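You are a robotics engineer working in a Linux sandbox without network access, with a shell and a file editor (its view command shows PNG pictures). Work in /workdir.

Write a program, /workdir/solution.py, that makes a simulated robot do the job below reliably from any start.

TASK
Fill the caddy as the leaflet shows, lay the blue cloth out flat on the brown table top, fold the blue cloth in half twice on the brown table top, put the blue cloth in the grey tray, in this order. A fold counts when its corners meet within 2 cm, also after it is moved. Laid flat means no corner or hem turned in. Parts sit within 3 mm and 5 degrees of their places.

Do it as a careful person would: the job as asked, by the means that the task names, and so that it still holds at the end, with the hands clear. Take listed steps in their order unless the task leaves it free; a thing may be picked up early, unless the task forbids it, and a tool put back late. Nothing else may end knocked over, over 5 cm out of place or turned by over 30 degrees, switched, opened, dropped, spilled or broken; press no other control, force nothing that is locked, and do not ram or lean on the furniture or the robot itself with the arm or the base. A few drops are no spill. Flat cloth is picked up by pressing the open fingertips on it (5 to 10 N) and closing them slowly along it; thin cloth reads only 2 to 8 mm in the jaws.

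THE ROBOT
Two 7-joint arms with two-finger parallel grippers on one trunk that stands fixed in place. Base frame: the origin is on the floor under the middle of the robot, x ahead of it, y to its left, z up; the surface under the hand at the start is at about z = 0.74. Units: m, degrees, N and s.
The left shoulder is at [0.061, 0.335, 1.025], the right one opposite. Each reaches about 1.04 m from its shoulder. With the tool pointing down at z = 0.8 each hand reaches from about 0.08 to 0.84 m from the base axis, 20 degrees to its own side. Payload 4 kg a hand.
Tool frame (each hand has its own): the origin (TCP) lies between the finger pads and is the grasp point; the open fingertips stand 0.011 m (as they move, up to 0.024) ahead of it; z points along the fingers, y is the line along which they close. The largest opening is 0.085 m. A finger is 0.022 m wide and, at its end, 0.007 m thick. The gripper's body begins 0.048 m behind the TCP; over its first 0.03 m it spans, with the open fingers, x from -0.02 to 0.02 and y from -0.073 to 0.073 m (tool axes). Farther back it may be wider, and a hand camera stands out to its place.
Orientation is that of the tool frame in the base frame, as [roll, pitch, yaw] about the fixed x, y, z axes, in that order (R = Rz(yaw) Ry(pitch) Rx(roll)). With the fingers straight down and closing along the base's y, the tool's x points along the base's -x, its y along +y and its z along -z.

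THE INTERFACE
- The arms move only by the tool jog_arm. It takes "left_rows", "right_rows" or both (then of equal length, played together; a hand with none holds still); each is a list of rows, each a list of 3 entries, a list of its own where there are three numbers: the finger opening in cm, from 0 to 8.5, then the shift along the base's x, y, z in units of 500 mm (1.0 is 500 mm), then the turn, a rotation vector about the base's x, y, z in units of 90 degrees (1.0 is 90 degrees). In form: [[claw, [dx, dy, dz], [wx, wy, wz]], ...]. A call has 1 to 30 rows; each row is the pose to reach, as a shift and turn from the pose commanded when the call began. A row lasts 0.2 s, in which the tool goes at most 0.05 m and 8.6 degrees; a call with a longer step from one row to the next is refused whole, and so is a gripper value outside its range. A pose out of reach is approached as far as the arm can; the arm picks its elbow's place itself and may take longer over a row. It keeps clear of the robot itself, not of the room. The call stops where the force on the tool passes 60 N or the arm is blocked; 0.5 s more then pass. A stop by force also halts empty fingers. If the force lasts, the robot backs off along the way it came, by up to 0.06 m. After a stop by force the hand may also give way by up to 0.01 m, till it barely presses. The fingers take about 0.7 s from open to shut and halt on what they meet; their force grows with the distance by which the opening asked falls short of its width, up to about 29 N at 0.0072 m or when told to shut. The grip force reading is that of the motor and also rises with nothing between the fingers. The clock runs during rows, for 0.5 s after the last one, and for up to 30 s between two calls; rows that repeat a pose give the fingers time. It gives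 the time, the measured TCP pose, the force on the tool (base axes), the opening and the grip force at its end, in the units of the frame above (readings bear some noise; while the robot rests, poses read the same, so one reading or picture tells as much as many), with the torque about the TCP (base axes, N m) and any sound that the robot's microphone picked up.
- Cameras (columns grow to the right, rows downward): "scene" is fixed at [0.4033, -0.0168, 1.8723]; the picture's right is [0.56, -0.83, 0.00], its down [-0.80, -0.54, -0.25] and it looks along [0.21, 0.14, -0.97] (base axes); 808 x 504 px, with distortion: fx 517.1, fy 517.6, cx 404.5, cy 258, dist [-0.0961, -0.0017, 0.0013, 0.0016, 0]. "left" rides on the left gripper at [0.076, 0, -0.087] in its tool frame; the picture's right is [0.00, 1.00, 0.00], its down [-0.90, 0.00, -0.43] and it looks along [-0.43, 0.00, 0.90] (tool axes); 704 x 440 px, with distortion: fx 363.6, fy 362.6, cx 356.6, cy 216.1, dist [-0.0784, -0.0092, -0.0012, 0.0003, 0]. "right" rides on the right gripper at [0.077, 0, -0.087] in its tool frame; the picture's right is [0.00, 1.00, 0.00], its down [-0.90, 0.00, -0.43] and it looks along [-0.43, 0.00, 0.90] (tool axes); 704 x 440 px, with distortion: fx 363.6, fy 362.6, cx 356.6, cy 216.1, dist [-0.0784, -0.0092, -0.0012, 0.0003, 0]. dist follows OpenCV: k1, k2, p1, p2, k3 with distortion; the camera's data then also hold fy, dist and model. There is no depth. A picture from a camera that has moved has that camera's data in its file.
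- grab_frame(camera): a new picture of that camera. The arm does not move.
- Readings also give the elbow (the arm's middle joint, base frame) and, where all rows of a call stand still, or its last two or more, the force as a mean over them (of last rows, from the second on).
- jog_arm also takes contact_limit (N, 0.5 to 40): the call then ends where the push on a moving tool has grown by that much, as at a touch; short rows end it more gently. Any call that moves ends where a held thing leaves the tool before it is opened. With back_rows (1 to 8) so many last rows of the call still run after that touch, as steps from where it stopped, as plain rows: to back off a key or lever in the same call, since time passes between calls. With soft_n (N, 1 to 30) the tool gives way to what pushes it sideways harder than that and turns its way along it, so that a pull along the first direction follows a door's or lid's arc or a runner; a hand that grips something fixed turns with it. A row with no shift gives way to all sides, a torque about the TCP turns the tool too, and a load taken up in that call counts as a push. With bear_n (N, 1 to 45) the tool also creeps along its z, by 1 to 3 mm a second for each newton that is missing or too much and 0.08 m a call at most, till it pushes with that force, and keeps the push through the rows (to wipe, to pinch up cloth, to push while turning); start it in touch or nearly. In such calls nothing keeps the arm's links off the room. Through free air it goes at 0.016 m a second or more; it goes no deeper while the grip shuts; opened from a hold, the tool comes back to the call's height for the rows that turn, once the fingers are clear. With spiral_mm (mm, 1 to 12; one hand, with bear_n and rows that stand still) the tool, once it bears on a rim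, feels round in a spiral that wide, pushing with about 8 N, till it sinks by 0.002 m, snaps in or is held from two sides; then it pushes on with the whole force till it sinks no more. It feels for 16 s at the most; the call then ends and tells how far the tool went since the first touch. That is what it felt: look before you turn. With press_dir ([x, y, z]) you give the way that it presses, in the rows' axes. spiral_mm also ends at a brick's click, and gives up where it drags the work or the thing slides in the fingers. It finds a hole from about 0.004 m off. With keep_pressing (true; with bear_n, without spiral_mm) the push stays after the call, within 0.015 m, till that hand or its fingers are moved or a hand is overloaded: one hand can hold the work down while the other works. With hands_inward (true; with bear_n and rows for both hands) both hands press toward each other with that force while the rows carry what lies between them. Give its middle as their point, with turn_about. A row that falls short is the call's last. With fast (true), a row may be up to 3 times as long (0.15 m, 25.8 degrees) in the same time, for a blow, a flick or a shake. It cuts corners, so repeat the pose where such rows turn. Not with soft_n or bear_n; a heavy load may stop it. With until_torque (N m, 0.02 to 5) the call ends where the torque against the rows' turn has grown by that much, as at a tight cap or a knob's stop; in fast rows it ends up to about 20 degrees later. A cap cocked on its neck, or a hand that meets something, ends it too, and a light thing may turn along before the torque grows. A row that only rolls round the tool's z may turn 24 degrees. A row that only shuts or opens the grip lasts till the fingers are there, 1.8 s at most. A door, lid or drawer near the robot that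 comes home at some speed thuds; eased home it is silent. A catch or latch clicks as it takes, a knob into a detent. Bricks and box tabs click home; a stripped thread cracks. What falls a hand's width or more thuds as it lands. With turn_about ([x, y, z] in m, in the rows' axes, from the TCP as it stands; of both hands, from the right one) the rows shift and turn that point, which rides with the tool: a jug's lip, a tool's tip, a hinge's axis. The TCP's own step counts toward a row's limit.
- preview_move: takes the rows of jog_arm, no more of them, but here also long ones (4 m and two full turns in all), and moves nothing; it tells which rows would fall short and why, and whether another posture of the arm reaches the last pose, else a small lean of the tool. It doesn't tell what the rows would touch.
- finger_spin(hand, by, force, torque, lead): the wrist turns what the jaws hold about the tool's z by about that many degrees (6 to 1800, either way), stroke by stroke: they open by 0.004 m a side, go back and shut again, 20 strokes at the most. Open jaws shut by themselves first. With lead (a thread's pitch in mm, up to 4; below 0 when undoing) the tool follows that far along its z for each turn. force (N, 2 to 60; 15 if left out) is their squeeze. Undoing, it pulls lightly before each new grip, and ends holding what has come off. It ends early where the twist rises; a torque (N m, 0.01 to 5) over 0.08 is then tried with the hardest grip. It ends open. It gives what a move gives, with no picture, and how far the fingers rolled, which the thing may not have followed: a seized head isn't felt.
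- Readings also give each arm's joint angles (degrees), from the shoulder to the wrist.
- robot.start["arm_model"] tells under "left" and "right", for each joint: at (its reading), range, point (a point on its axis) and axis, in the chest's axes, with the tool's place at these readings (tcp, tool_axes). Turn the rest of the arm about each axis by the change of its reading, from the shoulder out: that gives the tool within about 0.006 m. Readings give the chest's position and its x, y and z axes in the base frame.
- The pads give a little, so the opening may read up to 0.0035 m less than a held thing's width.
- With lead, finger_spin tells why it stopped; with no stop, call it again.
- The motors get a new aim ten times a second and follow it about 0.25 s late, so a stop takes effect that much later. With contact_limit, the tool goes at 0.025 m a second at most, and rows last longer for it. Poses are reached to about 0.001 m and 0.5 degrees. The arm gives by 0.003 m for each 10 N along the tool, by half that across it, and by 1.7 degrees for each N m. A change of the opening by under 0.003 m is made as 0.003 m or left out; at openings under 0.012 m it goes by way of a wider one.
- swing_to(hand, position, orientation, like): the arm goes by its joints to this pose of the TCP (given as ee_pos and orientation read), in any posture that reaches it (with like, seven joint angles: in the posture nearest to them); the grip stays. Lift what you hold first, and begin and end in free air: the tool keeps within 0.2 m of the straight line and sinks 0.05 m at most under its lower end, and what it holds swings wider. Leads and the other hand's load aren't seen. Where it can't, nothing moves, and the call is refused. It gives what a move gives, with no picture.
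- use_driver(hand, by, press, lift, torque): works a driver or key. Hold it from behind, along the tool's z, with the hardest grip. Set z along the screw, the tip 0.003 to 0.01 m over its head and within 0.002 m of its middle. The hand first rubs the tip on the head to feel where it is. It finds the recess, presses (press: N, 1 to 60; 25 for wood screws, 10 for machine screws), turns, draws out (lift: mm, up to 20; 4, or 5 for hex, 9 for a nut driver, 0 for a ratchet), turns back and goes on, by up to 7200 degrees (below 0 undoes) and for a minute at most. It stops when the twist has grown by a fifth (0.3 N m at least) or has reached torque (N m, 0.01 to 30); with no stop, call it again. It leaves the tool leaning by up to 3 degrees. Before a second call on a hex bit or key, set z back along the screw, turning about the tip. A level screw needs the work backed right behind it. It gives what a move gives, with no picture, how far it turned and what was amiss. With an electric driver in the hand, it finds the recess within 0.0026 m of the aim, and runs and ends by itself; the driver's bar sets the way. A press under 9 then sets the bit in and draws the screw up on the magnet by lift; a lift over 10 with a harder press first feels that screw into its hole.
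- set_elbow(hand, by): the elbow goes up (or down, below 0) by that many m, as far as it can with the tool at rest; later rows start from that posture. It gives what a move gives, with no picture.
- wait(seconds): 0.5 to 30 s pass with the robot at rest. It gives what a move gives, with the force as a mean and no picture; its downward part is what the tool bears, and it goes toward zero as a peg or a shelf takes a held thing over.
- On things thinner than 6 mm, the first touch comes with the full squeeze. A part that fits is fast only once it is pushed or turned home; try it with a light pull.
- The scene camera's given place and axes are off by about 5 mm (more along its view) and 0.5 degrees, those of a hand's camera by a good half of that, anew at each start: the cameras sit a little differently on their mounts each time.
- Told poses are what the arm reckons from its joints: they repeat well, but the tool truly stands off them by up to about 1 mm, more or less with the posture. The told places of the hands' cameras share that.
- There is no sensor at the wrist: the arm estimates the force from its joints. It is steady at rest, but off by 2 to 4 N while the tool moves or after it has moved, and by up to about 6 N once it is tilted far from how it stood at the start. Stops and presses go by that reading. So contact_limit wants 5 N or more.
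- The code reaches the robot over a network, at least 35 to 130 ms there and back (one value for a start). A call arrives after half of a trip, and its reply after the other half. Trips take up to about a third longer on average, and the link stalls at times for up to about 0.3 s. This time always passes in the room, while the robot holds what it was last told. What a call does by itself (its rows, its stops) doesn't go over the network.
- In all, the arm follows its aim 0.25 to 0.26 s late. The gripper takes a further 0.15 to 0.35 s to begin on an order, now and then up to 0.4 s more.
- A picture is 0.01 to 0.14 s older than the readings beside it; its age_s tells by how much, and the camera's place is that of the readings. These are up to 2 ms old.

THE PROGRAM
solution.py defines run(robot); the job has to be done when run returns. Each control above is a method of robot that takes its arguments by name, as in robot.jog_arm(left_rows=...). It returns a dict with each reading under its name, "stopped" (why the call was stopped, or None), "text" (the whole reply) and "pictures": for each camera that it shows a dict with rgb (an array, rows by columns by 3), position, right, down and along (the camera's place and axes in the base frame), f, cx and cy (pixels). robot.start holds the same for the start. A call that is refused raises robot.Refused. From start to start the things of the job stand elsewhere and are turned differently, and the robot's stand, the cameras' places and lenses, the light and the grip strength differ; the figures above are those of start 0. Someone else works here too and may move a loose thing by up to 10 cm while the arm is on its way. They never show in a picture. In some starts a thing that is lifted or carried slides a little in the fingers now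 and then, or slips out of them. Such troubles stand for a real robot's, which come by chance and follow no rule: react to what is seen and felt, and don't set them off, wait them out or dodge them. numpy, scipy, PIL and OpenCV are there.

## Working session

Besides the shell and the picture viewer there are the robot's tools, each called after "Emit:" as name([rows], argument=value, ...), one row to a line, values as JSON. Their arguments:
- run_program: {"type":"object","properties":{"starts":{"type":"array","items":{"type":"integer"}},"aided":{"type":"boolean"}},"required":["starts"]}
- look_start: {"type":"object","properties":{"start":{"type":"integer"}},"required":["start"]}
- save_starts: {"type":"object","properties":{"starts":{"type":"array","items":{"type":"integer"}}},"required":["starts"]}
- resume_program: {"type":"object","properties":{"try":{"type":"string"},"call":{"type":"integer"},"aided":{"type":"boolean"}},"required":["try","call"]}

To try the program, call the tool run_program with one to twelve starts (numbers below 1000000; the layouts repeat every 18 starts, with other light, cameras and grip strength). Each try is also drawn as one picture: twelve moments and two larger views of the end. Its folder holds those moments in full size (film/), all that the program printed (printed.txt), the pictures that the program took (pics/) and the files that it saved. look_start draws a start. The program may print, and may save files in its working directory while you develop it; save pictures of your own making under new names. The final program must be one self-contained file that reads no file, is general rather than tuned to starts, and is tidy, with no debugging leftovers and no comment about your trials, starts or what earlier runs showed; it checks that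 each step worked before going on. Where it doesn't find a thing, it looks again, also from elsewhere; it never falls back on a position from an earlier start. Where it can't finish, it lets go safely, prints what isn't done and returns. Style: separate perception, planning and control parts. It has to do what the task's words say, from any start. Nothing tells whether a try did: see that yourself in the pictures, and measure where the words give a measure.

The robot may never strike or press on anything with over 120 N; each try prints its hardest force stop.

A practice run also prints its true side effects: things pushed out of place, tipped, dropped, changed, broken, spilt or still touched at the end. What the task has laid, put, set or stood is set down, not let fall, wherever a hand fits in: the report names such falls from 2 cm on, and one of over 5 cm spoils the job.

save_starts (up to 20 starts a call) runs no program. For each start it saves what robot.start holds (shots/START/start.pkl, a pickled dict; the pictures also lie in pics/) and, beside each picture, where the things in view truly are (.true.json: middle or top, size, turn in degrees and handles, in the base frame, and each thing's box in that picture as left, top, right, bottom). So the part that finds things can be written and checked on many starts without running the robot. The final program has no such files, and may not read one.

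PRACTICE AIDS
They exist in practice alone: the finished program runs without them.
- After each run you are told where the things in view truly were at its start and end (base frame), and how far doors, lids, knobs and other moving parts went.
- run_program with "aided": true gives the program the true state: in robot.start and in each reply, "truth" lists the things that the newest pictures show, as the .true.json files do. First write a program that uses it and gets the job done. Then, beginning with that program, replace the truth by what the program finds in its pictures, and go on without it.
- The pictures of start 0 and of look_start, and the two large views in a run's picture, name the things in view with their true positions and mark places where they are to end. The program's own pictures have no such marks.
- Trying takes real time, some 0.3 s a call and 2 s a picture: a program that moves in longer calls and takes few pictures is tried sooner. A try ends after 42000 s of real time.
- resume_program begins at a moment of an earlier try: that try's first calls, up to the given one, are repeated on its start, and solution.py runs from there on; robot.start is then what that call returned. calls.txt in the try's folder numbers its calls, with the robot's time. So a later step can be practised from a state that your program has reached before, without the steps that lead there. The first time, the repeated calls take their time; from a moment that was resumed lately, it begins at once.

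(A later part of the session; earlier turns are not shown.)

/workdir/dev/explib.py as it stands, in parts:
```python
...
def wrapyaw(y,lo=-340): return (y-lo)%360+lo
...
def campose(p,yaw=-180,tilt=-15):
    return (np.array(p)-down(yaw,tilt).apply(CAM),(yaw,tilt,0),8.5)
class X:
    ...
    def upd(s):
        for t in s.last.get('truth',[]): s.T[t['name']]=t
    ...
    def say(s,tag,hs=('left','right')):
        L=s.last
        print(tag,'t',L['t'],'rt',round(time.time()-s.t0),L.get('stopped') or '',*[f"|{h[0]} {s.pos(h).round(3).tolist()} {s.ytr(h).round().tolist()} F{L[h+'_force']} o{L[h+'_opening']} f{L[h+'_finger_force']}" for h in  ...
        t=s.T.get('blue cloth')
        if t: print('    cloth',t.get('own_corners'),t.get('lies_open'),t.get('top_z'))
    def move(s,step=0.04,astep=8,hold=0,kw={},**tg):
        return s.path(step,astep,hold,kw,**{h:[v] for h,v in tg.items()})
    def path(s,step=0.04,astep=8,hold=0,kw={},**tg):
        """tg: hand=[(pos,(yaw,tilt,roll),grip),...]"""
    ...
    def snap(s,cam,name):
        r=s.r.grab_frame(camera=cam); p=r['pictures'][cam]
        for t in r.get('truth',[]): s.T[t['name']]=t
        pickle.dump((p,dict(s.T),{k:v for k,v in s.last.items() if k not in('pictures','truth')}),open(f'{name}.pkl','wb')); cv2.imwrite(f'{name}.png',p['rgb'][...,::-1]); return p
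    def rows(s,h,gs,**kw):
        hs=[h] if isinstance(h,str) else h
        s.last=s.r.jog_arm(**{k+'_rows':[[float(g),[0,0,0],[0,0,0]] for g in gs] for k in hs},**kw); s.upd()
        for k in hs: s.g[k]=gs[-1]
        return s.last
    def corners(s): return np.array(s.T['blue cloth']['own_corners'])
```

Emit:
run_program(starts=[1,2,3,4,5,7,8,9,10,13,14,17], aided=true)

```text
start 1: the program ran to its end; ended at 37 s after 21 calls; force stops 0; side effects: none; picture: runs/004_start1/film.png
truly, at the start (base frame, m): cleaning caddy middle [0.453, 0.263, 0.755], turned 150.0 degrees; screen cleaner middle [0.43, 0.419, 0.791], turned 141.0 degrees; dusting brush middle [0.617, 0.515, 0.783], turned -163.0 degrees; swab tube middle [0.35, 0.451, 0.782], turned 77.0 degrees; putty tub middle [0.691, 0.357, 0.769], turned 91.0 degrees; blue cloth middle [0.502, 0.073, 0.756], its own corners [[0.389, 0.128, 0.742], [0.446, 0.062, 0.741], [0.552, -0.018, 0.747], [0.547, 0.117, 0.755]], 30% lying open; brown table top top [0.64, -0.18, 0.74], turned -90.0 degrees; cloth tray top [0.484, -0.122, 0.744], turned -94.0 degrees; grey tray middle [0.484, -0.122, 0.752], turned -94.0 degrees; teal patch lead middle [0.608, 0.653, 0.743]; white spacer middle [0.39, -0.36, 0.751], turned -90.0 degrees; white spacer middle [0.465, -0.36, 0.751], turned -90.0 degrees; teal plug middle [0.718, 0.633, 0.746], turned -90.0 degrees
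truly, at the end (base frame, m): cleaning caddy middle [0.453, 0.263, 0.755], turned 150.0 degrees; screen cleaner middle [0.43, 0.419, 0.791], turned 141.0 degrees; dusting brush middle [0.617, 0.515, 0.783], turned -163.0 degrees; swab tube middle [0.35, 0.451, 0.782], turned 77.0 degrees; putty tub middle [0.691, 0.357, 0.769], turned 91.0 degrees; blue cloth middle [0.502, 0.073, 0.756], its own corners [[0.389, 0.128, 0.742], [0.446, 0.062, 0.741], [0.552, -0.018, 0.747], [0.547, 0.117, 0.755]], 30% lying open; brown table top top [0.64, -0.18, 0.74], turned -90.0 degrees; cloth tray top [0.484, -0.122, 0.744], turned -94.0 degrees; caddy leaflet middle [0.892, 0.276, 0.873], turned -84.0 degrees; teal plug middle [0.718, 0.633, 0.746], turned -90.0 degrees; teal patch lead middle [0.608, 0.653, 0.743]; teal plug middle [0.718, 0.673, 0.746], turned -90.0 degrees; black usb plug middle [0.716, 0.721, 0.744], turned -90.0 degrees; white spacer middle [0.465, -0.406, 0.751], turned -90.0 degrees; white spacer middle [0.465, -0.36, 0.751], turned -90.0 degrees; white spacer middle [0.39, -0.406, 0.751], turned -90.0 degrees
[-31.3, 9.3, -38.5, 74.5, 7.3, 83.3, -5.8] [37.6, 9.9, 23.0, 72.1, 0.1, 84.4, -15.5]
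[11.4, 24.8, -38.7, 103.1, 34.0, 51.2, -66.3]
-300.0 [-35.8, 46.6, -76.5, 106.8, 49.3, 68.6, 62.3]
-210.0 [-27.3, 33.0, -53.8, 106.8, 31.6, 56.5, -10.5]
-120.0 [-12.3, 25.4, -29.7, 107.8, 15.9, 50.6, -85.3]
110.33562064170837

start 2: the program ran to its end; ended at 33 s after 21 calls; force stops 0; side effects: none; picture: runs/004_start2/film.png
truly, at the start (base frame, m): cleaning caddy middle [0.568, 0.234, 0.755], turned -131.0 degrees; screen cleaner middle [0.552, 0.385, 0.791], turned 133.0 degrees; dusting brush middle [0.387, 0.131, 0.783], turned -68.0 degrees; swab tube middle [0.356, 0.247, 0.782], turned 47.0 degrees; putty tub middle [0.76, 0.407, 0.769], turned -140.0 degrees; blue cloth middle [0.506, 0.041, 0.759], its own corners [[0.406, 0.075, 0.754], [0.452, 0.044, 0.741], [0.563, -0.05, 0.741], [0.509, 0.131, 0.745]], 21% lying open; brown table top top [0.69, -0.23, 0.74], turned -90.0 degrees; cloth tray top [0.535, -0.213, 0.744], turned -99.0 degrees; grey tray middle [0.535, -0.213, 0.752], turned -99.0 degrees; white spacer middle [0.44, -0.41, 0.751], turned -90.0 degrees; white spacer middle [0.515, -0.41, 0.751], turned -90.0 degrees; white spacer middle [0.44, -0.456, 0.751], turned -90.0 degrees
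truly, at the end (base frame, m): cleaning caddy middle [0.568, 0.234, 0.755], turned -131.0 degrees; screen cleaner middle [0.552, 0.385, 0.791], turned 133.0 degrees; dusting brush middle [0.387, 0.131, 0.783], turned -68.0 degrees; swab tube middle [0.356, 0.247, 0.782], turned 47.0 degrees; putty tub middle [0.76, 0.407, 0.769], turned -140.0 degrees; blue cloth middle [0.506, 0.041, 0.759], its own corners [[0.406, 0.075, 0.754], [0.452, 0.044, 0.741], [0.563, -0.05, 0.741], [0.509, 0.131, 0.745]], 21% lying open; brown table top top [0.69, -0.23, 0.74], turned -90.0 degrees; cloth tray top [0.535, -0.213, 0.744], turned -99.0 degrees; teal plug middle [0.768, 0.583, 0.746], turned -90.0 degrees; teal plug middle [0.768, 0.623, 0.746], turned -90.0 degrees; teal patch lead middle [0.657, 0.603, 0.743]; caddy leaflet middle [0.943, 0.198, 0.873], turned -89.0 degrees; black usb plug middle [0.766, 0.671, 0.744], turned -90.0 degrees; black usb lead middle [0.672, 0.691, 0.743]; black usb plug middle [0.766, 0.711, 0.744], turned -90.0 degrees; pink plug middle [0.768, 0.759, 0.746], turned -90.0 degrees
[-25.4, 8.2, -30.6, 75.1, 5.5, 82.8, -4.3] [12.0, 10.0, -9.5, 71.9, 6.8, 84.1, -20.9]
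[18.9, 26.9, -34.0, 98.6, 33.3, 53.2, -67.9]
-221.0 [-16.6, 45.5, -49.6, 82.9, 35.2, 68.2, 3.4]
-131.0 [-5.0, 38.7, -26.9, 83.7, 18.7, 62.1, -74.8]
-41.0 [8.6, 35.6, -3.0, 84.5, 1.8, 59.9, -151.0]
99.7015597820282

start 3: the program ran to its end; ended at 34 s after 21 calls; force stops 0; side effects: none; picture: runs/004_start3/film.png
truly, at the start (base frame, m): cleaning caddy middle [0.648, 0.203, 0.755], turned -86.0 degrees; screen cleaner middle [0.494, 0.127, 0.791], turned -135.0 degrees; dusting brush middle [0.64, 0.375, 0.783], turned 159.0 degrees; swab tube middle [0.768, 0.241, 0.782], turned -27.0 degrees; putty tub middle [0.43, 0.156, 0.769], turned -82.0 degrees; blue cloth middle [0.553, 0.022, 0.76], its own corners [[0.46, 0.078, 0.741], [0.502, 0.0, 0.741], [0.602, -0.081, 0.741], [0.553, 0.111, 0.741]], 22% lying open; brown table top top [0.74, -0.28, 0.74], turned -90.0 degrees; cloth tray top [0.603, -0.261, 0.744], turned -66.0 degrees; grey tray middle [0.603, -0.261, 0.752], turned -66.0 degrees; white spacer middle [0.49, -0.46, 0.751], turned -90.0 degrees; white spacer middle [0.565, -0.46, 0.751], turned -90.0 degrees
truly, at the end (base frame, m): cleaning caddy middle [0.648, 0.203, 0.755], turned -86.0 degrees; screen cleaner middle [0.494, 0.127, 0.791], turned -135.0 degrees; dusting brush middle [0.64, 0.375, 0.783], turned 159.0 degrees; swab tube middle [0.768, 0.241, 0.782], turned -27.0 degrees; putty tub middle [0.43, 0.156, 0.769], turned -82.0 degrees; blue cloth middle [0.553, 0.022, 0.76], its own corners [[0.46, 0.078, 0.741], [0.502, 0.0, 0.741], [0.602, -0.081, 0.741], [0.553, 0.111, 0.741]], 22% lying open; brown table top top [0.74, -0.28, 0.74], turned -90.0 degrees; cloth tray top [0.603, -0.261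, 0.744], turned -66.0 degrees; white spacer middle [0.49, -0.46, 0.751], turned -90.0 degrees; white spacer middle [0.49, -0.506, 0.751], turned -90.0 degrees; white spacer middle [0.565, -0.46, 0.751], turned -90.0 degrees; white spacer middle [0.565, -0.506, 0.751], turned -90.0 degrees; white spacer middle [0.49, -0.552, 0.751], turned -90.0 degrees; white spacer middle [0.565, -0.552, 0.751], turned -90.0 degrees; white spacer middle [0.49, -0.598, 0.751], turned -90.0 degrees
[7.1, 6.0, 8.4, 76.5, -1.0, 82.3, 1.1] [2.0, 11.1, -23.5, 71.3, 10.8, 84.9, -24.4]
[41.0, 28.3, 0.8, 90.2, 12.7, 50.7, -47.5]
-300.0 [-1.4, 50.7, -31.6, 61.5, 25.3, 74.3, 92.8]
-266.0 [1.4, 48.8, -23.9, 62.6, 18.9, 72.1, 62.4]
-176.0 [10.7, 46.4, -2.8, 63.2, 2.0, 70.2, -17.3]
92.06465005874634

start 4: the program ran to its end; ended at 34 s after 21 calls; force stops 0; side effects: none; picture: runs/004_start4/film.png
truly, at the start (base frame, m): cleaning caddy middle [0.654, 0.294, 0.755], turned -174.0 degrees; screen cleaner middle [0.432, 0.329, 0.791], turned 137.0 degrees; dusting brush middle [0.657, 0.417, 0.783], turned 87.0 degrees; swab tube middle [0.39, 0.444, 0.782], turned 154.0 degrees; putty tub middle [0.577, 0.405, 0.769], turned 59.0 degrees; blue cloth middle [0.551, 0.102, 0.755], its own corners [[0.445, 0.133, 0.747], [0.479, 0.061, 0.741], [0.615, 0.013, 0.741], [0.612, 0.153, 0.756]], 30% lying open; brown table top top [0.74, -0.23, 0.74], turned -90.0 degrees; cloth tray top [0.635, -0.237, 0.744], turned -89.0 degrees; grey tray middle [0.635, -0.237, 0.752], turned -89.0 degrees
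truly, at the end (base frame, m): cleaning caddy middle [0.654, 0.294, 0.755], turned -174.0 degrees; screen cleaner middle [0.432, 0.329, 0.791], turned 137.0 degrees; dusting brush middle [0.657, 0.417, 0.783], turned 87.0 degrees; swab tube middle [0.39, 0.444, 0.782], turned 154.0 degrees; putty tub middle [0.577, 0.405, 0.769], turned 59.0 degrees; blue cloth middle [0.551, 0.102, 0.755], its own corners [[0.445, 0.133, 0.747], [0.479, 0.061, 0.741], [0.615, 0.013, 0.741], [0.612, 0.153, 0.756]], 30% lying open; brown table top top [0.74, -0.23, 0.74], turned -90.0 degrees; cloth tray top [0.635, -0.237, 0.744], turned -89.0 degrees; teal patch lead middle [0.708, 0.603, 0.743]; teal plug middle [0.818, 0.583, 0.746], turned -90.0 degrees; black usb lead middle [0.722, 0.691, 0.743]; teal plug middle [0.818, 0.623, 0.746], turned -90.0 degrees; black usb plug middle [0.816, 0.671, 0.744], turned -90.0 degrees; white spacer middle [0.49, -0.502, 0.751], turned -90.0 degrees; white spacer middle [0.565, -0.41, 0.751], turned -90.0 degrees; white spacer middle [0.565, -0.456, 0.751], turned -90.0 degrees
[-30.9, 9.0, -37.6, 74.8, 6.9, 82.9, -5.3] [28.0, 9.4, 10.5, 72.4, 2.9, 83.9, -17.8]
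[6.6, 27.3, -36.8, 98.9, 32.9, 51.1, -57.8]
-264.0 [-19.2, 56.8, -56.2, 63.6, 44.9, 80.0, 53.7]
-174.0 [-13.6, 51.2, -38.4, 63.8, 29.9, 74.2, -27.6]
-84.0 [-5.2, 47.3, -18.5, 64.1, 14.3, 71.0, -108.4]
97.48683738708496

start 5: the program ran to its end; ended at 33 s after 21 calls; force stops 0; side effects: none; picture: runs/004_start5/film.png
truly, at the start (base frame, m): cleaning caddy middle [0.619, 0.257, 0.755], turned 92.0 degrees; screen cleaner middle [0.692, 0.459, 0.791], turned -90.0 degrees; dusting brush middle [0.321, 0.142, 0.783], turned 99.0 degrees; swab tube middle [0.386, 0.277, 0.782], turned 50.0 degrees; putty tub middle [0.389, 0.176, 0.769], turned -147.0 degrees; blue cloth middle [0.53, 0.057, 0.759], its own corners [[0.41, 0.061, 0.751], [0.467, 0.027, 0.741], [0.615, -0.001, 0.741], [0.551, 0.126, 0.748]], 26% lying open; brown table top top [0.64, -0.23, 0.74], turned -90.0 degrees; cloth tray top [0.456, -0.233, 0.744], turned -55.0 degrees; grey tray middle [0.456, -0.233, 0.752], turned -55.0 degrees; white spacer middle [0.465, -0.41, 0.751], turned -90.0 degrees; white spacer middle [0.39, -0.41, 0.751], turned -90.0 degrees; white spacer middle [0.465, -0.456, 0.751], turned -90.0 degrees
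truly, at the end (base frame, m): cleaning caddy middle [0.619, 0.257, 0.755], turned 92.0 degrees; screen cleaner middle [0.692, 0.459, 0.791], turned -90.0 degrees; dusting brush middle [0.321, 0.142, 0.783], turned 99.0 degrees; swab tube middle [0.386, 0.277, 0.782], turned 50.0 degrees; putty tub middle [0.389, 0.176, 0.769], turned -147.0 degrees; blue cloth middle [0.53, 0.057, 0.759], its own corners [[0.41, 0.061, 0.751], [0.467, 0.027, 0.741], [0.615, -0.001, 0.741], [0.551, 0.126, 0.748]], 26% lying open; brown table top top [0.64, -0.23, 0.74], turned -90.0 degrees; cloth tray top [0.456, -0.233, 0.744], turned -55.0 degrees; white spacer middle [0.465, -0.41, 0.751], turned -90.0 degrees; white spacer middle [0.465, -0.456, 0.751], turned -90.0 degrees; white spacer middle [0.39, -0.41, 0.751], turned -90.0 degrees; white spacer middle [0.39, -0.456, 0.751], turned -90.0 degrees; white spacer middle [0.465, -0.502, 0.751], turned -90.0 degrees; white spacer middle [0.39, -0.502, 0.751], turned -90.0 degrees; white spacer middle [0.465, -0.548, 0.751], turned -90.0 degrees; white spacer middle [0.39, -0.548, 0.751], turned -90.0 degrees
[128.7, -9.1, 121.5, 77.1, 9.2, 82.9, -5.4] [17.2, 9.7, -3.2, 72.0, 5.6, 84.2, -20.2]
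[175.3, -37.2, 114.7, 100.1, 52.7, 63.1, -78.1]
-300.0 [153.3, -67.5, 93.8, 75.1, 67.6, 92.3, 71.9]
-268.0 [153.7, -65.1, 98.1, 74.7, 63.8, 89.3, 41.5]
-178.0 [155.8, -57.1, 112.6, 74.9, 52.1, 80.3, -42.9]
102.9457049369812

start 7: the program ran to its end; ended at 36 s after 21 calls; force stops 0; side effects: none; picture: runs/004_start7/film.png
truly, at the start (base frame, m): cleaning caddy middle [0.61, 0.381, 0.755], turned 165.0 degrees; screen cleaner middle [0.619, 0.248, 0.791], turned -163.0 degrees; dusting brush middle [0.464, 0.347, 0.783], turned -176.0 degrees; swab tube middle [0.304, 0.314, 0.782], turned -112.0 degrees; putty tub middle [0.471, 0.171, 0.769], turned -63.0 degrees; blue cloth middle [0.506, -0.061, 0.761], its own corners [[0.415, 0.0, 0.754], [0.443, -0.052, 0.741], [0.563, -0.159, 0.744], [0.533, 0.006, 0.741]], 23% lying open; brown table top top [0.64, -0.33, 0.74], turned -90.0 degrees; cloth tray top [0.382, -0.258, 0.744], turned -96.0 degrees; grey tray middle [0.382, -0.258, 0.752], turned -96.0 degrees; white spacer middle [0.465, -0.51, 0.751], turned -90.0 degrees; white spacer middle [0.39, -0.51, 0.751], turned -90.0 degrees; white spacer middle [0.465, -0.556, 0.751], turned -90.0 degrees; white spacer middle [0.39, -0.556, 0.751], turned -90.0 degrees; caddy leaflet middle [0.826, 0.072, 0.873], turned -73.0 degrees
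truly, at the end (base frame, m): cleaning caddy middle [0.61, 0.381, 0.755], turned 165.0 degrees; screen cleaner middle [0.619, 0.248, 0.791], turned -163.0 degrees; dusting brush middle [0.464, 0.347, 0.783], turned -176.0 degrees; swab tube middle [0.304, 0.314, 0.782], turned -112.0 degrees; putty tub middle [0.471, 0.171, 0.769], turned -63.0 degrees; blue cloth middle [0.506, -0.061, 0.761], its own corners [[0.415, 0.0, 0.754], [0.443, -0.052, 0.741], [0.563, -0.159, 0.744], [0.533, 0.006, 0.741]], 23% lying open; brown table top top [0.64, -0.33, 0.74], turned -90.0 degrees; cloth tray top [0.382, -0.258, 0.744], turned -96.0 degrees; caddy leaflet middle [0.826, 0.072, 0.873], turned -73.0 degrees; teal patch lead middle [0.608, 0.503, 0.743]; white spacer middle [0.465, -0.51, 0.751], turned -90.0 degrees; white spacer middle [0.39, -0.51, 0.751], turned -90.0 degrees; teal plug middle [0.718, 0.483, 0.746], turned -90.0 degrees; white spacer middle [0.465, -0.556, 0.751], turned -90.0 degrees; white spacer middle [0.39, -0.556, 0.751], turned -90.0 degrees; grey tray middle [0.382, -0.258, 0.752], turned -96.0 degrees
[1.0, 6.6, 1.4, 75.6, -0.1, 82.9, 0.3] [5.2, 10.6, -19.0, 71.5, 9.7, 84.4, -23.3]
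[44.8, 32.1, -9.9, 84.2, 20.7, 56.7, -63.3]
-285.0 [-27.0, 47.1, -42.3, 74.8, 31.2, 70.0, 88.6]
-195.0 [-16.2, 42.1, -20.6, 75.0, 15.1, 66.1, 9.5]
-105.0 [-3.7, 40.0, 3.3, 75.9, -2.4, 64.4, -68.2]
107.99339890480042

start 8: the program ran to its end; ended at 31 s after 21 calls; force stops 0; side effects: none; picture: runs/004_start8/film.png
truly, at the start (base frame, m): cleaning caddy middle [0.697, 0.301, 0.755], turned 84.0 degrees; screen cleaner middle [0.551, 0.275, 0.791], turned -152.0 degrees; dusting brush middle [0.609, 0.248, 0.783], turned -102.0 degrees; swab tube middle [0.459, 0.438, 0.782], turned 78.0 degrees; putty tub middle [0.46, 0.356, 0.769], turned 67.0 degrees; blue cloth middle [0.619, 0.092, 0.756], its own corners [[0.514, 0.145, 0.747], [0.554, 0.108, 0.741], [0.661, -0.002, 0.741], [0.751, 0.135, 0.768]], 28% lying open; brown table top top [0.74, -0.18, 0.74], turned -90.0 degrees; cloth tray top [0.518, -0.133, 0.744], turned -83.0 degrees; grey tray middle [0.518, -0.133, 0.752], turned -83.0 degrees; white spacer middle [0.49, -0.36, 0.751], turned -90.0 degrees
truly, at the end (base frame, m): cleaning caddy middle [0.697, 0.301, 0.755], turned 84.0 degrees; screen cleaner middle [0.551, 0.275, 0.791], turned -152.0 degrees; dusting brush middle [0.609, 0.248, 0.783], turned -102.0 degrees; swab tube middle [0.459, 0.438, 0.782], turned 78.0 degrees; putty tub middle [0.46, 0.356, 0.769], turned 67.0 degrees; blue cloth middle [0.619, 0.092, 0.756], its own corners [[0.514, 0.145, 0.747], [0.554, 0.108, 0.741], [0.661, -0.002, 0.741], [0.751, 0.135, 0.768]], 28% lying open; brown table top top [0.74, -0.18, 0.74], turned -90.0 degrees; cloth tray top [0.518, -0.133, 0.744], turned -83.0 degrees; white spacer middle [0.49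, -0.406, 0.751], turned -90.0 degrees; white spacer middle [0.49, -0.36, 0.751], turned -90.0 degrees; white spacer middle [0.49, -0.452, 0.751], turned -90.0 degrees; white spacer middle [0.49, -0.498, 0.751], turned -90.0 degrees; white spacer middle [0.565, -0.406, 0.751], turned -90.0 degrees; teal patch lead middle [0.708, 0.653, 0.743]; white spacer middle [0.565, -0.36, 0.751], turned -90.0 degrees; white spacer middle [0.565, -0.452, 0.751], turned -90.0 degrees
[-30.5, 8.8, -37.1, 75.0, 6.8, 82.9, -5.5] [39.2, 9.7, 25.2, 72.5, -0.6, 84.1, -15.2]
[9.4, 34.2, -32.1, 86.1, 32.3, 55.4, -51.6]
-186.0 [-9.7, 56.0, -33.8, 50.8, 27.7, 79.5, -10.4]
-96.0 [-4.1, 53.4, -16.9, 50.9, 13.4, 77.3, -93.3]
-30.0 [1.4, 52.3, -3.0, 51.1, 2.4, 76.7, -153.8]
89.80476593971252

start 9: the program ran to its end; ended at 35 s after 21 calls; force stops 0; side effects: none; picture: runs/004_start9/film.png
truly, at the start (base frame, m): cleaning caddy middle [0.477, 0.101, 0.755], turned -3.0 degrees; screen cleaner middle [0.642, 0.138, 0.791], turned 125.0 degrees; dusting brush middle [0.699, 0.25, 0.783], turned 129.0 degrees; swab tube middle [0.513, 0.232, 0.782], turned 23.0 degrees; putty tub middle [0.459, 0.31, 0.769], turned 109.0 degrees; blue cloth middle [0.6, -0.079, 0.756], its own corners [[0.491, -0.039, 0.741], [0.535, -0.074, 0.741], [0.667, -0.166, 0.741], [0.622, -0.026, 0.756]], 26% lying open; brown table top top [0.74, -0.33, 0.74], turned -90.0 degrees; cloth tray top [0.543, -0.339, 0.744], turned -96.0 degrees; grey tray middle [0.543, -0.339, 0.752], turned -96.0 degrees; white spacer middle [0.49, -0.51, 0.751], turned -90.0 degrees; white spacer middle [0.565, -0.51, 0.751], turned -90.0 degrees; white spacer middle [0.49, -0.556, 0.751], turned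 -90.0 degrees; white spacer middle [0.565, -0.556, 0.751], turned -90.0 degrees; teal patch lead middle [0.707, 0.503, 0.743]
truly, at the end (base frame, m): cleaning caddy middle [0.477, 0.101, 0.755], turned -3.0 degrees; screen cleaner middle [0.642, 0.138, 0.791], turned 125.0 degrees; dusting brush middle [0.699, 0.25, 0.783], turned 129.0 degrees; swab tube middle [0.513, 0.232, 0.782], turned 23.0 degrees; putty tub middle [0.459, 0.31, 0.769], turned 109.0 degrees; blue cloth middle [0.6, -0.079, 0.756], its own corners [[0.491, -0.039, 0.741], [0.535, -0.074, 0.741], [0.667, -0.166, 0.741], [0.622, -0.026, 0.756]], 26% lying open; brown table top top [0.74, -0.33, 0.74], turned -90.0 degrees; cloth tray top [0.543, -0.339, 0.744], turned -96.0 degrees; teal patch lead middle [0.707, 0.503, 0.743]; black usb lead middle [0.722, 0.591, 0.743]; white spacer middle [0.49, -0.51, 0.751], turned -90.0 degrees; grey tray middle [0.543, -0.339, 0.752], turned -96.0 degrees; teal plug middle [0.818, 0.483, 0.746], turned -90.0 degrees; white spacer middle [0.565, -0.51, 0.751], turned -90.0 degrees; white spacer middle [0.49, -0.556, 0.751], turned -90.0 degrees; white spacer middle [0.565, -0.556, 0.751], turned -90.0 degrees
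[3.1, 6.3, 4.0, 75.8, -0.7, 82.9, 0.8] [1.2, 11.2, -24.2, 71.2, 10.8, 84.8, -24.3]
[42.8, 41.6, -3.7, 66.0, 14.7, 62.6, -51.0]
-273.0 [7.7, 35.4, -33.2, 92.5, 21.6, 58.7, 45.5]
-183.0 [22.5, 31.5, -9.2, 92.7, 5.5, 56.4, -30.2]
-93.0 [38.2, 31.1, 14.6, 93.6, -9.2, 56.7, -107.6]
109.04571652412415

start 10: the program ran to its end; ended at 34 s after 21 calls; force stops 0; side effects: none; picture: runs/004_start10/film.png
truly, at the start (base frame, m): cleaning caddy middle [0.657, 0.415, 0.755], turned 35.0 degrees; screen cleaner middle [0.562, 0.261, 0.791], turned 66.0 degrees; dusting brush middle [0.376, 0.28, 0.783], turned -14.0 degrees; swab tube middle [0.447, 0.351, 0.782], turned 123.0 degrees; putty tub middle [0.484, 0.475, 0.769], turned 151.0 degrees; blue cloth middle [0.568, 0.105, 0.76], its own corners [[0.477, 0.156, 0.755], [0.517, 0.068, 0.742], [0.624, 0.003, 0.741], [0.545, 0.169, 0.741]], 19% lying open; brown table top top [0.69, -0.18, 0.74], turned -90.0 degrees; cloth tray top [0.534, -0.145, 0.744], turned -90.0 degrees; grey tray middle [0.534, -0.145, 0.752], turned -90.0 degrees
truly, at the end (base frame, m): cleaning caddy middle [0.657, 0.415, 0.755], turned 35.0 degrees; screen cleaner middle [0.562, 0.261, 0.791], turned 66.0 degrees; dusting brush middle [0.376, 0.28, 0.783], turned -14.0 degrees; swab tube middle [0.447, 0.351, 0.782], turned 123.0 degrees; putty tub middle [0.484, 0.475, 0.769], turned 151.0 degrees; blue cloth middle [0.568, 0.105, 0.76], its own corners [[0.477, 0.156, 0.755], [0.517, 0.068, 0.742], [0.624, 0.003, 0.741], [0.545, 0.169, 0.741]], 19% lying open; brown table top top [0.69, -0.18, 0.74], turned -90.0 degrees; cloth tray top [0.534, -0.145, 0.744], turned -90.0 degrees; teal patch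 lead middle [0.657, 0.653, 0.743]; black usb lead middle [0.672, 0.741, 0.743]; teal plug middle [0.768, 0.633, 0.746], turned -90.0 degrees; teal plug middle [0.768, 0.673, 0.746], turned -90.0 degrees; white spacer middle [0.44, -0.406, 0.751], turned -90.0 degrees; white spacer middle [0.44, -0.36, 0.751], turned -90.0 degrees; white spacer middle [0.44, -0.452, 0.751], turned -90.0 degrees; white spacer middle [0.515, -0.406, 0.751], turned -90.0 degrees
[-26.8, 8.7, -32.7, 74.7, 6.1, 83.3, -4.7] [43.7, 9.8, 30.6, 72.8, -1.3, 83.9, -14.1]
[8.8, 27.9, -32.1, 96.2, 30.3, 51.3, -53.8]
-235.0 [-27.8, 55.4, -48.7, 60.7, 38.9, 78.9, 40.8]
-145.0 [-20.7, 49.8, -28.5, 62.0, 22.5, 73.0, -40.4]
-55.0 [-12.3, 47.1, -8.6, 62.9, 6.8, 70.2, -120.7]
97.52541589736938

start 13: the program ran to its end; ended at 35 s after 21 calls; force stops 0; side effects: none; picture: runs/004_start13/film.png
truly, at the start (base frame, m): cleaning caddy middle [0.671, 0.33, 0.755], turned -104.0 degrees; screen cleaner middle [0.446, 0.169, 0.791], turned -174.0 degrees; dusting brush middle [0.562, 0.397, 0.783], turned 104.0 degrees; swab tube middle [0.482, 0.349, 0.782], turned 21.0 degrees; putty tub middle [0.535, 0.245, 0.769], turned 34.0 degrees; blue cloth middle [0.543, 0.06, 0.756], its own corners [[0.434, 0.132, 0.748], [0.466, 0.064, 0.741], [0.576, -0.029, 0.744], [0.655, 0.148, 0.742]], 35% lying open; brown table top top [0.74, -0.23, 0.74], turned -90.0 degrees; cloth tray top [0.593, -0.242, 0.744], turned -87.0 degrees; grey tray middle [0.593, -0.242, 0.752], turned -87.0 degrees
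truly, at the end (base frame, m): cleaning caddy middle [0.671, 0.33, 0.755], turned -104.0 degrees; screen cleaner middle [0.446, 0.169, 0.791], turned -174.0 degrees; dusting brush middle [0.562, 0.397, 0.783], turned 104.0 degrees; swab tube middle [0.482, 0.349, 0.782], turned 21.0 degrees; putty tub middle [0.535, 0.245, 0.769], turned 34.0 degrees; blue cloth middle [0.543, 0.06, 0.756], its own corners [[0.434, 0.132, 0.748], [0.466, 0.064, 0.741], [0.576, -0.029, 0.744], [0.655, 0.148, 0.742]], 35% lying open; brown table top top [0.74, -0.23, 0.74], turned -90.0 degrees; cloth tray top [0.593, -0.242, 0.744], turned -87.0 degrees; caddy leaflet middle [0.895, 0.253, 0.873], turned -93.0 degrees; white spacer middle [0.49, -0.502, 0.751], turned -90.0 degrees; white spacer middle [0.565, -0.41, 0.751], turned -90.0 degrees; white spacer middle [0.565, -0.456, 0.751], turned -90.0 degrees; teal patch lead middle [0.708, 0.603, 0.743]; white spacer middle [0.49, -0.548, 0.751], turned -90.0 degrees; white spacer middle [0.565, -0.502, 0.751], turned -90.0 degrees; white spacer middle [0.565, -0.548, 0.751], turned -90.0 degrees
[131.3, -8.6, 125.0, 77.1, 8.6, 83.0, -4.8] [20.9, 9.6, 1.5, 72.1, 4.8, 84.0, -19.8]
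[175.3, -37.8, 115.9, 98.4, 52.5, 63.0, -76.3]
-194.0 [153.7, -61.6, 113.1, 61.7, 54.3, 85.3, -14.0]
-104.0 [157.6, -55.6, 130.4, 61.2, 39.4, 78.8, -96.5]
-30.0 [163.2, -51.3, 145.7, 61.3, 27.3, 74.6, -164.3]
94.59665155410767

start 14: the program ran to its end; ended at 33 s after 21 calls; force stops 0; side effects: none; picture: runs/004_start14/film.png
truly, at the start (base frame, m): cleaning caddy middle [0.591, 0.449, 0.755], turned -98.0 degrees; screen cleaner middle [0.437, 0.181, 0.791], turned -158.0 degrees; dusting brush middle [0.486, 0.321, 0.783], turned 20.0 degrees; swab tube middle [0.437, 0.438, 0.782], turned 11.0 degrees; putty tub middle [0.562, 0.201, 0.769], turned 45.0 degrees; blue cloth middle [0.481, 0.091, 0.758], its own corners [[0.372, 0.128, 0.743], [0.424, 0.081, 0.741], [0.534, -0.013, 0.741], [0.485, 0.15, 0.754]], 25% lying open; brown table top top [0.64, -0.23, 0.74], turned -90.0 degrees; cloth tray top [0.513, -0.231, 0.744], turned -116.0 degrees; grey tray middle [0.513, -0.231, 0.752], turned -116.0 degrees; caddy leaflet middle [0.806, 0.237, 0.873], turned -76.0 degrees
truly, at the end (base frame, m): cleaning caddy middle [0.591, 0.449, 0.755], turned -98.0 degrees; screen cleaner middle [0.437, 0.181, 0.791], turned -158.0 degrees; dusting brush middle [0.486, 0.321, 0.783], turned 20.0 degrees; swab tube middle [0.437, 0.438, 0.782], turned 11.0 degrees; putty tub middle [0.562, 0.201, 0.769], turned 45.0 degrees; blue cloth middle [0.481, 0.091, 0.758], its own corners [[0.372, 0.128, 0.743], [0.424, 0.081, 0.741], [0.534, -0.013, 0.741], [0.485, 0.15, 0.754]], 25% lying open; brown table top top [0.64, -0.23, 0.74], turned -90.0 degrees; cloth tray top [0.513, -0.231, 0.744], turned -116.0 degrees; caddy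 leaflet middle [0.806, 0.237, 0.873], turned -76.0 degrees; white spacer middle [0.465, -0.41, 0.751], turned -90.0 degrees; white spacer middle [0.465, -0.456, 0.751], turned -90.0 degrees; white spacer middle [0.39, -0.41, 0.751], turned -90.0 degrees; white spacer middle [0.39, -0.456, 0.751], turned -90.0 degrees; white spacer middle [0.465, -0.502, 0.751], turned -90.0 degrees; white spacer middle [0.39, -0.502, 0.751], turned -90.0 degrees; white spacer middle [0.465, -0.548, 0.751], turned -90.0 degrees
[-6.3, 6.6, -7.5, 75.9, 1.5, 82.4, -1.0] [39.6, 9.7, 25.3, 72.5, -0.1, 84.2, -15.2]
[22.8, 17.9, -20.7, 108.5, 23.0, 45.5, -57.0]
-188.0 [-23.5, 40.5, -19.7, 77.8, 14.0, 64.0, 9.9]
-98.0 [-11.0, 39.0, 4.1, 78.0, -3.5, 63.4, -66.2]
-30.0 [-0.7, 39.7, 21.1, 78.8, -14.4, 64.1, -126.5]
92.63848543167114

start 17: the program ran to its end; ended at 27 s after 20 calls; force stops 0; side effects: none; picture: runs/004_start17/film.png
truly, at the start (base frame, m): cleaning caddy middle [0.591, 0.309, 0.755], turned 84.0 degrees; screen cleaner middle [0.315, 0.405, 0.791], turned -58.0 degrees; dusting brush middle [0.564, 0.484, 0.783], turned 49.0 degrees; swab tube middle [0.424, 0.272, 0.782], turned -29.0 degrees; putty tub middle [0.474, 0.339, 0.769], turned 178.0 degrees; blue cloth middle [0.524, 0.104, 0.758], its own corners [[0.426, 0.16, 0.75], [0.46, 0.113, 0.741], [0.545, 0.004, 0.741], [0.573, 0.146, 0.753]], 26% lying open; brown table top top [0.64, -0.18, 0.74], turned -90.0 degrees; cloth tray top [0.463, -0.182, 0.744], turned -86.0 degrees; grey tray middle [0.463, -0.182, 0.752], turned -86.0 degrees; teal patch lead middle [0.608, 0.653, 0.743]; white spacer middle [0.465, -0.36, 0.751], turned -90.0 degrees; caddy leaflet middle [0.834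, 0.257, 0.873], turned -91.0 degrees; teal plug middle [0.718, 0.633, 0.746], turned -90.0 degrees; white spacer middle [0.39, -0.36, 0.751], turned -90.0 degrees; white spacer middle [0.465, -0.406, 0.751], turned -90.0 degrees; teal plug middle [0.718, 0.673, 0.746], turned -90.0 degrees
truly, at the end (base frame, m): cleaning caddy middle [0.591, 0.309, 0.755], turned 84.0 degrees; screen cleaner middle [0.315, 0.405, 0.791], turned -58.0 degrees; dusting brush middle [0.564, 0.484, 0.783], turned 49.0 degrees; swab tube middle [0.424, 0.272, 0.782], turned -29.0 degrees; putty tub middle [0.474, 0.339, 0.769], turned 178.0 degrees; blue cloth middle [0.524, 0.104, 0.758], its own corners [[0.426, 0.16, 0.75], [0.46, 0.113, 0.741], [0.545, 0.004, 0.741], [0.573, 0.146, 0.753]], 26% lying open; brown table top top [0.64, -0.18, 0.74], turned -90.0 degrees; cloth tray top [0.463, -0.182, 0.744], turned -86.0 degrees; caddy leaflet middle [0.834, 0.257, 0.873], turned -91.0 degrees; white spacer middle [0.465, -0.36, 0.751], turned -90.0 degrees; white spacer middle [0.39, -0.36, 0.751], turned -90.0 degrees; white spacer middle [0.465, -0.498, 0.751], turned -90.0 degrees; white spacer middle [0.39, -0.498, 0.751], turned -90.0 degrees; blue node board middle [0.58, -0.476, 0.765], turned -90.0 degrees
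[28.1, 6.6, 33.2, 76.5, -4.5, 83.0, 4.3] [21.0, 9.7, 2.1, 72.0, 4.0, 84.2, -18.7]
[51.8, 20.2, 24.0, 105.1, -1.1, 43.1, -29.3]
-186.0 [13.2, 37.9, 18.9, 81.8, -13.0, 62.4, 13.7]
-96.0 [25.3, 41.4, 41.3, 82.8, -28.7, 66.2, -63.3]
-30.0 [32.2, 46.8, 57.2, 82.5, -40.3, 72.4, -121.3]
86.64433479309082
```

```bash
cd /workdir; ls runs; tail -qn1 runs/*/printed.txt | cut -c1-100
```

```text
002_start0
003_start16
004_start1
004_start10
004_start13
004_start14
004_start17
004_start2
004_start3
004_start4
004_start5
004_start7
004_start8
004_start9
26.5679931640625
235.49467253684998
110.33562064170837
97.52541589736938
94.59665155410767
92.63848543167114
86.64433479309082
99.7015597820282
92.06465005874634
97.48683738708496
102.9457049369812
107.99339890480042
89.80476593971252
109.04571652412415
```

```bash
cd /workdir; cat > dev/vis.py <<'EOF'
import numpy as np, cv2, pickle
def proj(p,P):
    P=np.asarray(P,float); R=np.array([p['right'],p['down'],p['along']],float)
    c=(P-np.array(p['position']))@R.T; x=c[...,0]/c[...,2]; y=c[...,1]/c[...,2]; r=x*x+y*y
    k1,k2,p1,p2,k3=p['dist']; d=1+k1*r+k2*r*r+k3*r**3
    u=(x*d+2*p1*x*y+p2*(r+2*x*x))*p['f']+p['cx']; v=(y*d+p1*(r+2*y*y)+2*p2*x*y)*p['fy']+p['cy']
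    bad=(c[...,2]<0.02)|(r>2.2); u=np.where(bad,-1e3,u)
    return np.stack([u,v],-1)
def ortho(p,c,half,res,z=0.742):
    hx,hy=(half,half) if np.isscalar(half) else half
    xs=c[0]+hx-np.arange(int(2*hx/res))*res; ys=c[1]+hy-np.arange(int(2*hy/res))*res
    Xg,Yg=np.meshgrid(xs,ys,indexing='ij'); uv=proj(p,np.stack([Xg,Yg,Xg*0+z],-1)).astype(np.float32)
    im=cv2.remap(np.ascontiguousarray(p['rgb'][...,::-1]),uv[...,0],uv[...,1],cv2.INTER_CUBIC)
    return im,lambda q:(int(round((c[1]+hy-q[1])/res)),int(round((c[0]+hx-q[0])/res)))
def onplane(p,P,z=0.742):
    o=np.array(p['position']); P=np.array(P); return o+(P-o)*(z-o[2])/(P[2]-o[2])
def grid(ims,cols):
    H=max(i.shape[0] for i in ims);W=max(i.shape[1] for i in ims)
    R=-(-len(ims)//cols); M=np.zeros((R*H,cols*W,3),np.uint8)
    for k,i in enumerate(ims): M[k//cols*H:k//cols*H+i.shape[0],k%cols*W:k%cols*W+i.shape[1]]=i
    return M
def clothview(f,half=0.2,res=0.001,label=None):
    p,T,_=pickle.load(open(f,'rb')); t=T['blue cloth']
    im,px=ortho(p,t['centre'],half,res)
    for k,q in enumerate(t['own_corners']):
        a=px(onplane(p,q)); cv2.circle(im,a,3,(0,0,255),1); cv2.putText(im,str(k),(a[0]+5,a[1]-5),0,0.45,(0,255,255),1)
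    cv2.putText(im,(label or f.split('_')[-1][:-4])+f" {t['lies_open']}",(3,14),0,0.45,(255,255,255),1)
    return im
if __name__=='__main__':
    import sys,os
    out,cols,half,res=sys.argv[1],int(sys.argv[2]),float(sys.argv[3]),float(sys.argv[4])
    cv2.imwrite(out,grid([clothview(f,half,res) for f in sys.argv[5:] if os.path.exists(f)],cols))
EOF
python3 dev/vis.py tmp/a.png 4 0.15 0.0008 runs/004_*/cloth.pkl
```

```text
(no output)
```

View /workdir/tmp/a.png

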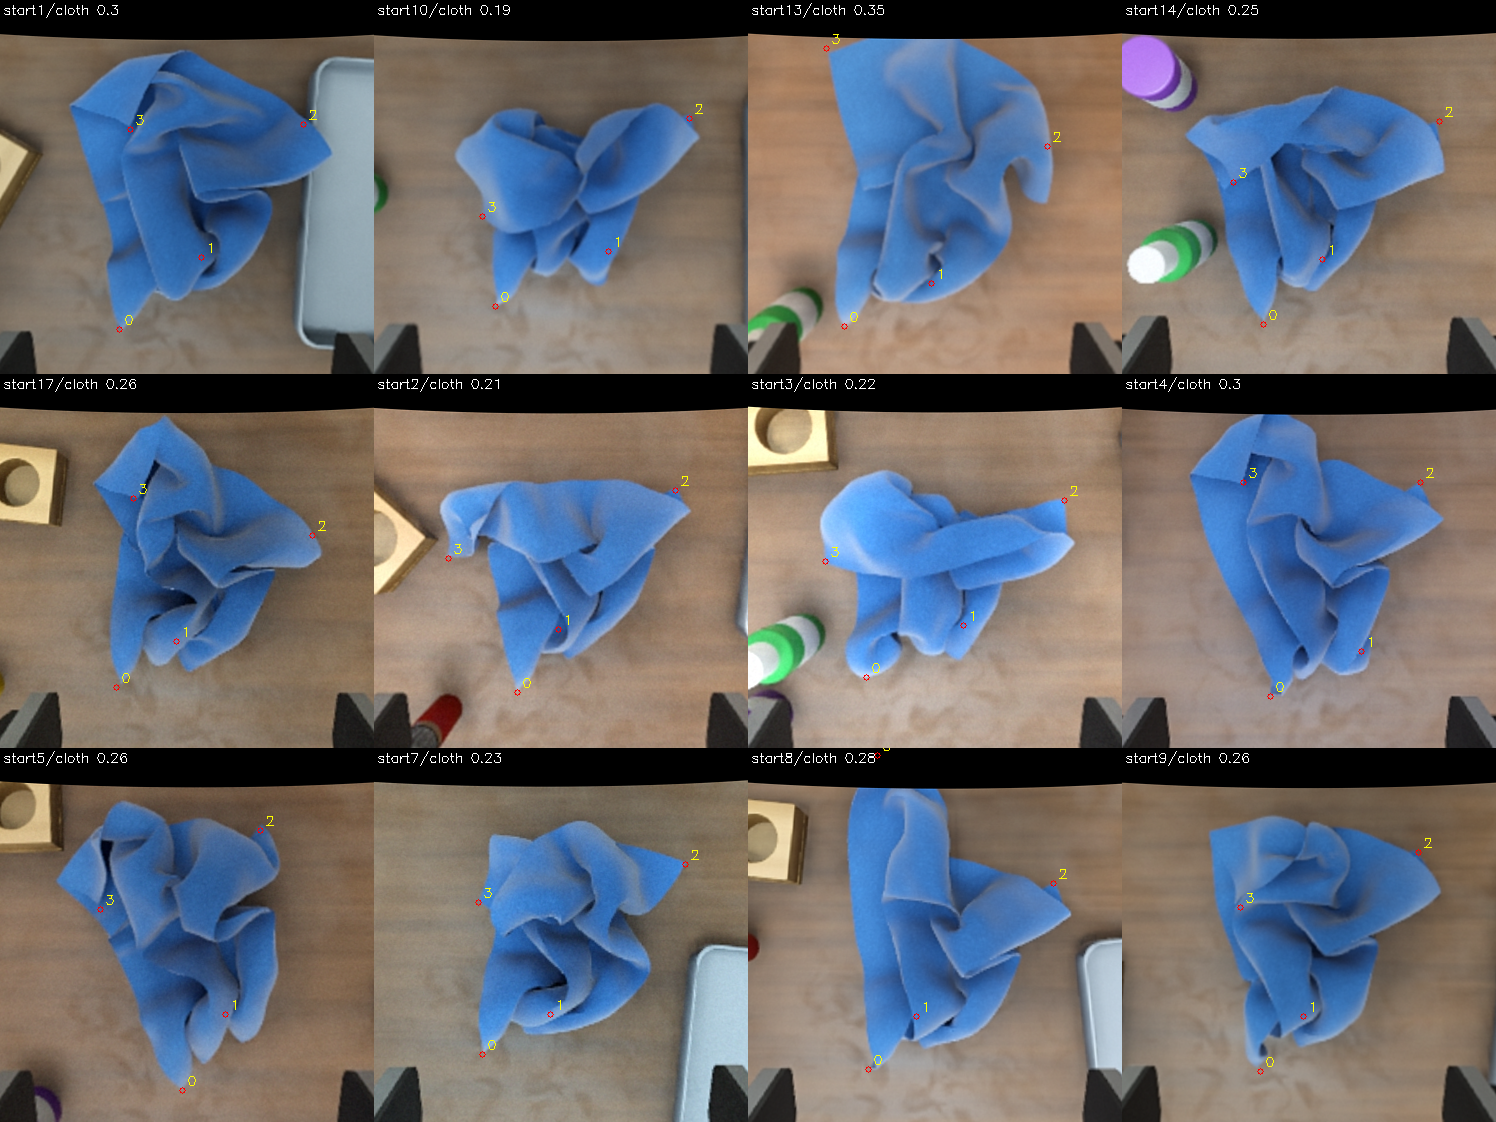

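```bash
cd /workdir; cat >> dev/explib.py <<'EOF'
    def pinch(s,g=4,n=8,bear=7,**tg):
        """tg: hand=(xy,yaw)"""
        s.path(**{h:[([*p,0.83],y,g),([*p,0.767],y,g)] for h,(p,y) in tg.items()})
        hs=list(tg)
        gs=[g]*4+list(np.linspace(g,0,n+1)[1:])+[0]*3
        s.last=s.r.jog_arm(**{k+'_rows':[[float(a),[0.0003*(i%2),0,0],[0,0,0]] for i,a in enumerate(gs)] for k in hs},bear_n=bear); s.upd()
        for k in hs: s.g[k]=0
        s.say('pinch',hs)
def unit(v): v=np.array(v,float); return v/np.linalg.norm(v)
def ang(u): return float(np.degrees(np.arctan2(u[1],u[0])))
EOF
cat > dev/e4.py <<'EOF'
def run(robot):
    x=X(robot); C=x.corners()[:,:2]; m=np.array(x.T['blue cloth']['centre'][:2])
    tab={(0.551,0.102):'A',(0.568,0.105):'A',(0.502,0.073):'B',(0.524,0.104):'B',(0.543,0.06):'C',(0.619,0.092):'C'}[tuple(m)]
    if tab=='C': a,b=C[3],C[2]
    elif tab=='B': a,b=C[3],C[2]
    else: a,b=C[0],C[2]
    ua,ub=unit(m-a),unit(m-b)
    pa,pb=a+0.02*ua,b+0.02*ub
    ya,yb=wrapyaw(ang(ua),-300),wrapyaw(ang(ub),-340)
    if tab=='B': pa=a+np.array([0.02,0.012]); ya=-90
    x.move(left=([*pa,0.98],ya,4),right=([*pb,0.98],yb,4))
    x.pinch(left=(pa,ya),right=(pb,yb))
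    x.move(left=([*pa,0.85],None,0),right=([*pb,0.85],None,0))
    d=np.linalg.norm(pa-pb); cx,cy=0.52,m[1]
    x.move(left=([cx,cy+d/2,1.1],-90,0),right=([cx,cy-d/2,1.1],-270,0)); x.say('up'); x.snap('scene','a0')
    ds=(0.24,0.27,0.29,0.30,0.31,0.32) if tab=='A' else (0.18,0.20,0.21,0.22,0.23)
    for d in ds:
        x.move(left=([cx,cy+d/2,1.1],-90,0),right=([cx,cy-d/2,1.1],-270,0)); x.say(f'd{d}')
        if x.last['right_force'][1]-x.last['left_force'][1]>12: break
    x.snap('scene','a1'); x.snap('left','a2')
    d-=0.01
    P=lambda X_,Z:dict(left=([X_,cy+d/2,Z],None,0),right=([X_,cy-d/2,Z],None,0))
    def path(pts,**k):
        x.path(left=[P(*q)['left'] for q in pts],right=[P(*q)['right'] for q in pts],**k)
    path([(cx,1.2),(cx,1.2),(cx,1.08),(cx,1.08),(cx,1.2),(cx,1.2),(cx,1.08),(cx,1.08),(cx,1.1)],step=0.14,kw=dict(fast=True)); x.say('shaken'); x.snap('scene','a3')
    path([(0.68,1.05),(0.66,0.93),(0.52,0.80),(0.42,0.775)],step=0.03); x.say('laid')
    x.rows(['left','right'],[3]); x.move(left=([0.42,cy+d/2+0.02,0.9],None,None),right=([0.42,cy-d/2-0.02,0.9],None,None))
    c=x.T['blue cloth']['centre']
    x.move(left=campose([c[0],c[1],1.2]),right=([0.45,-0.3,1.05],None,None)); x.snap('left','a4'); x.say('end')
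EOF
cat dev/explib.py dev/e4.py > solution.py
```

```text
(no output)
```

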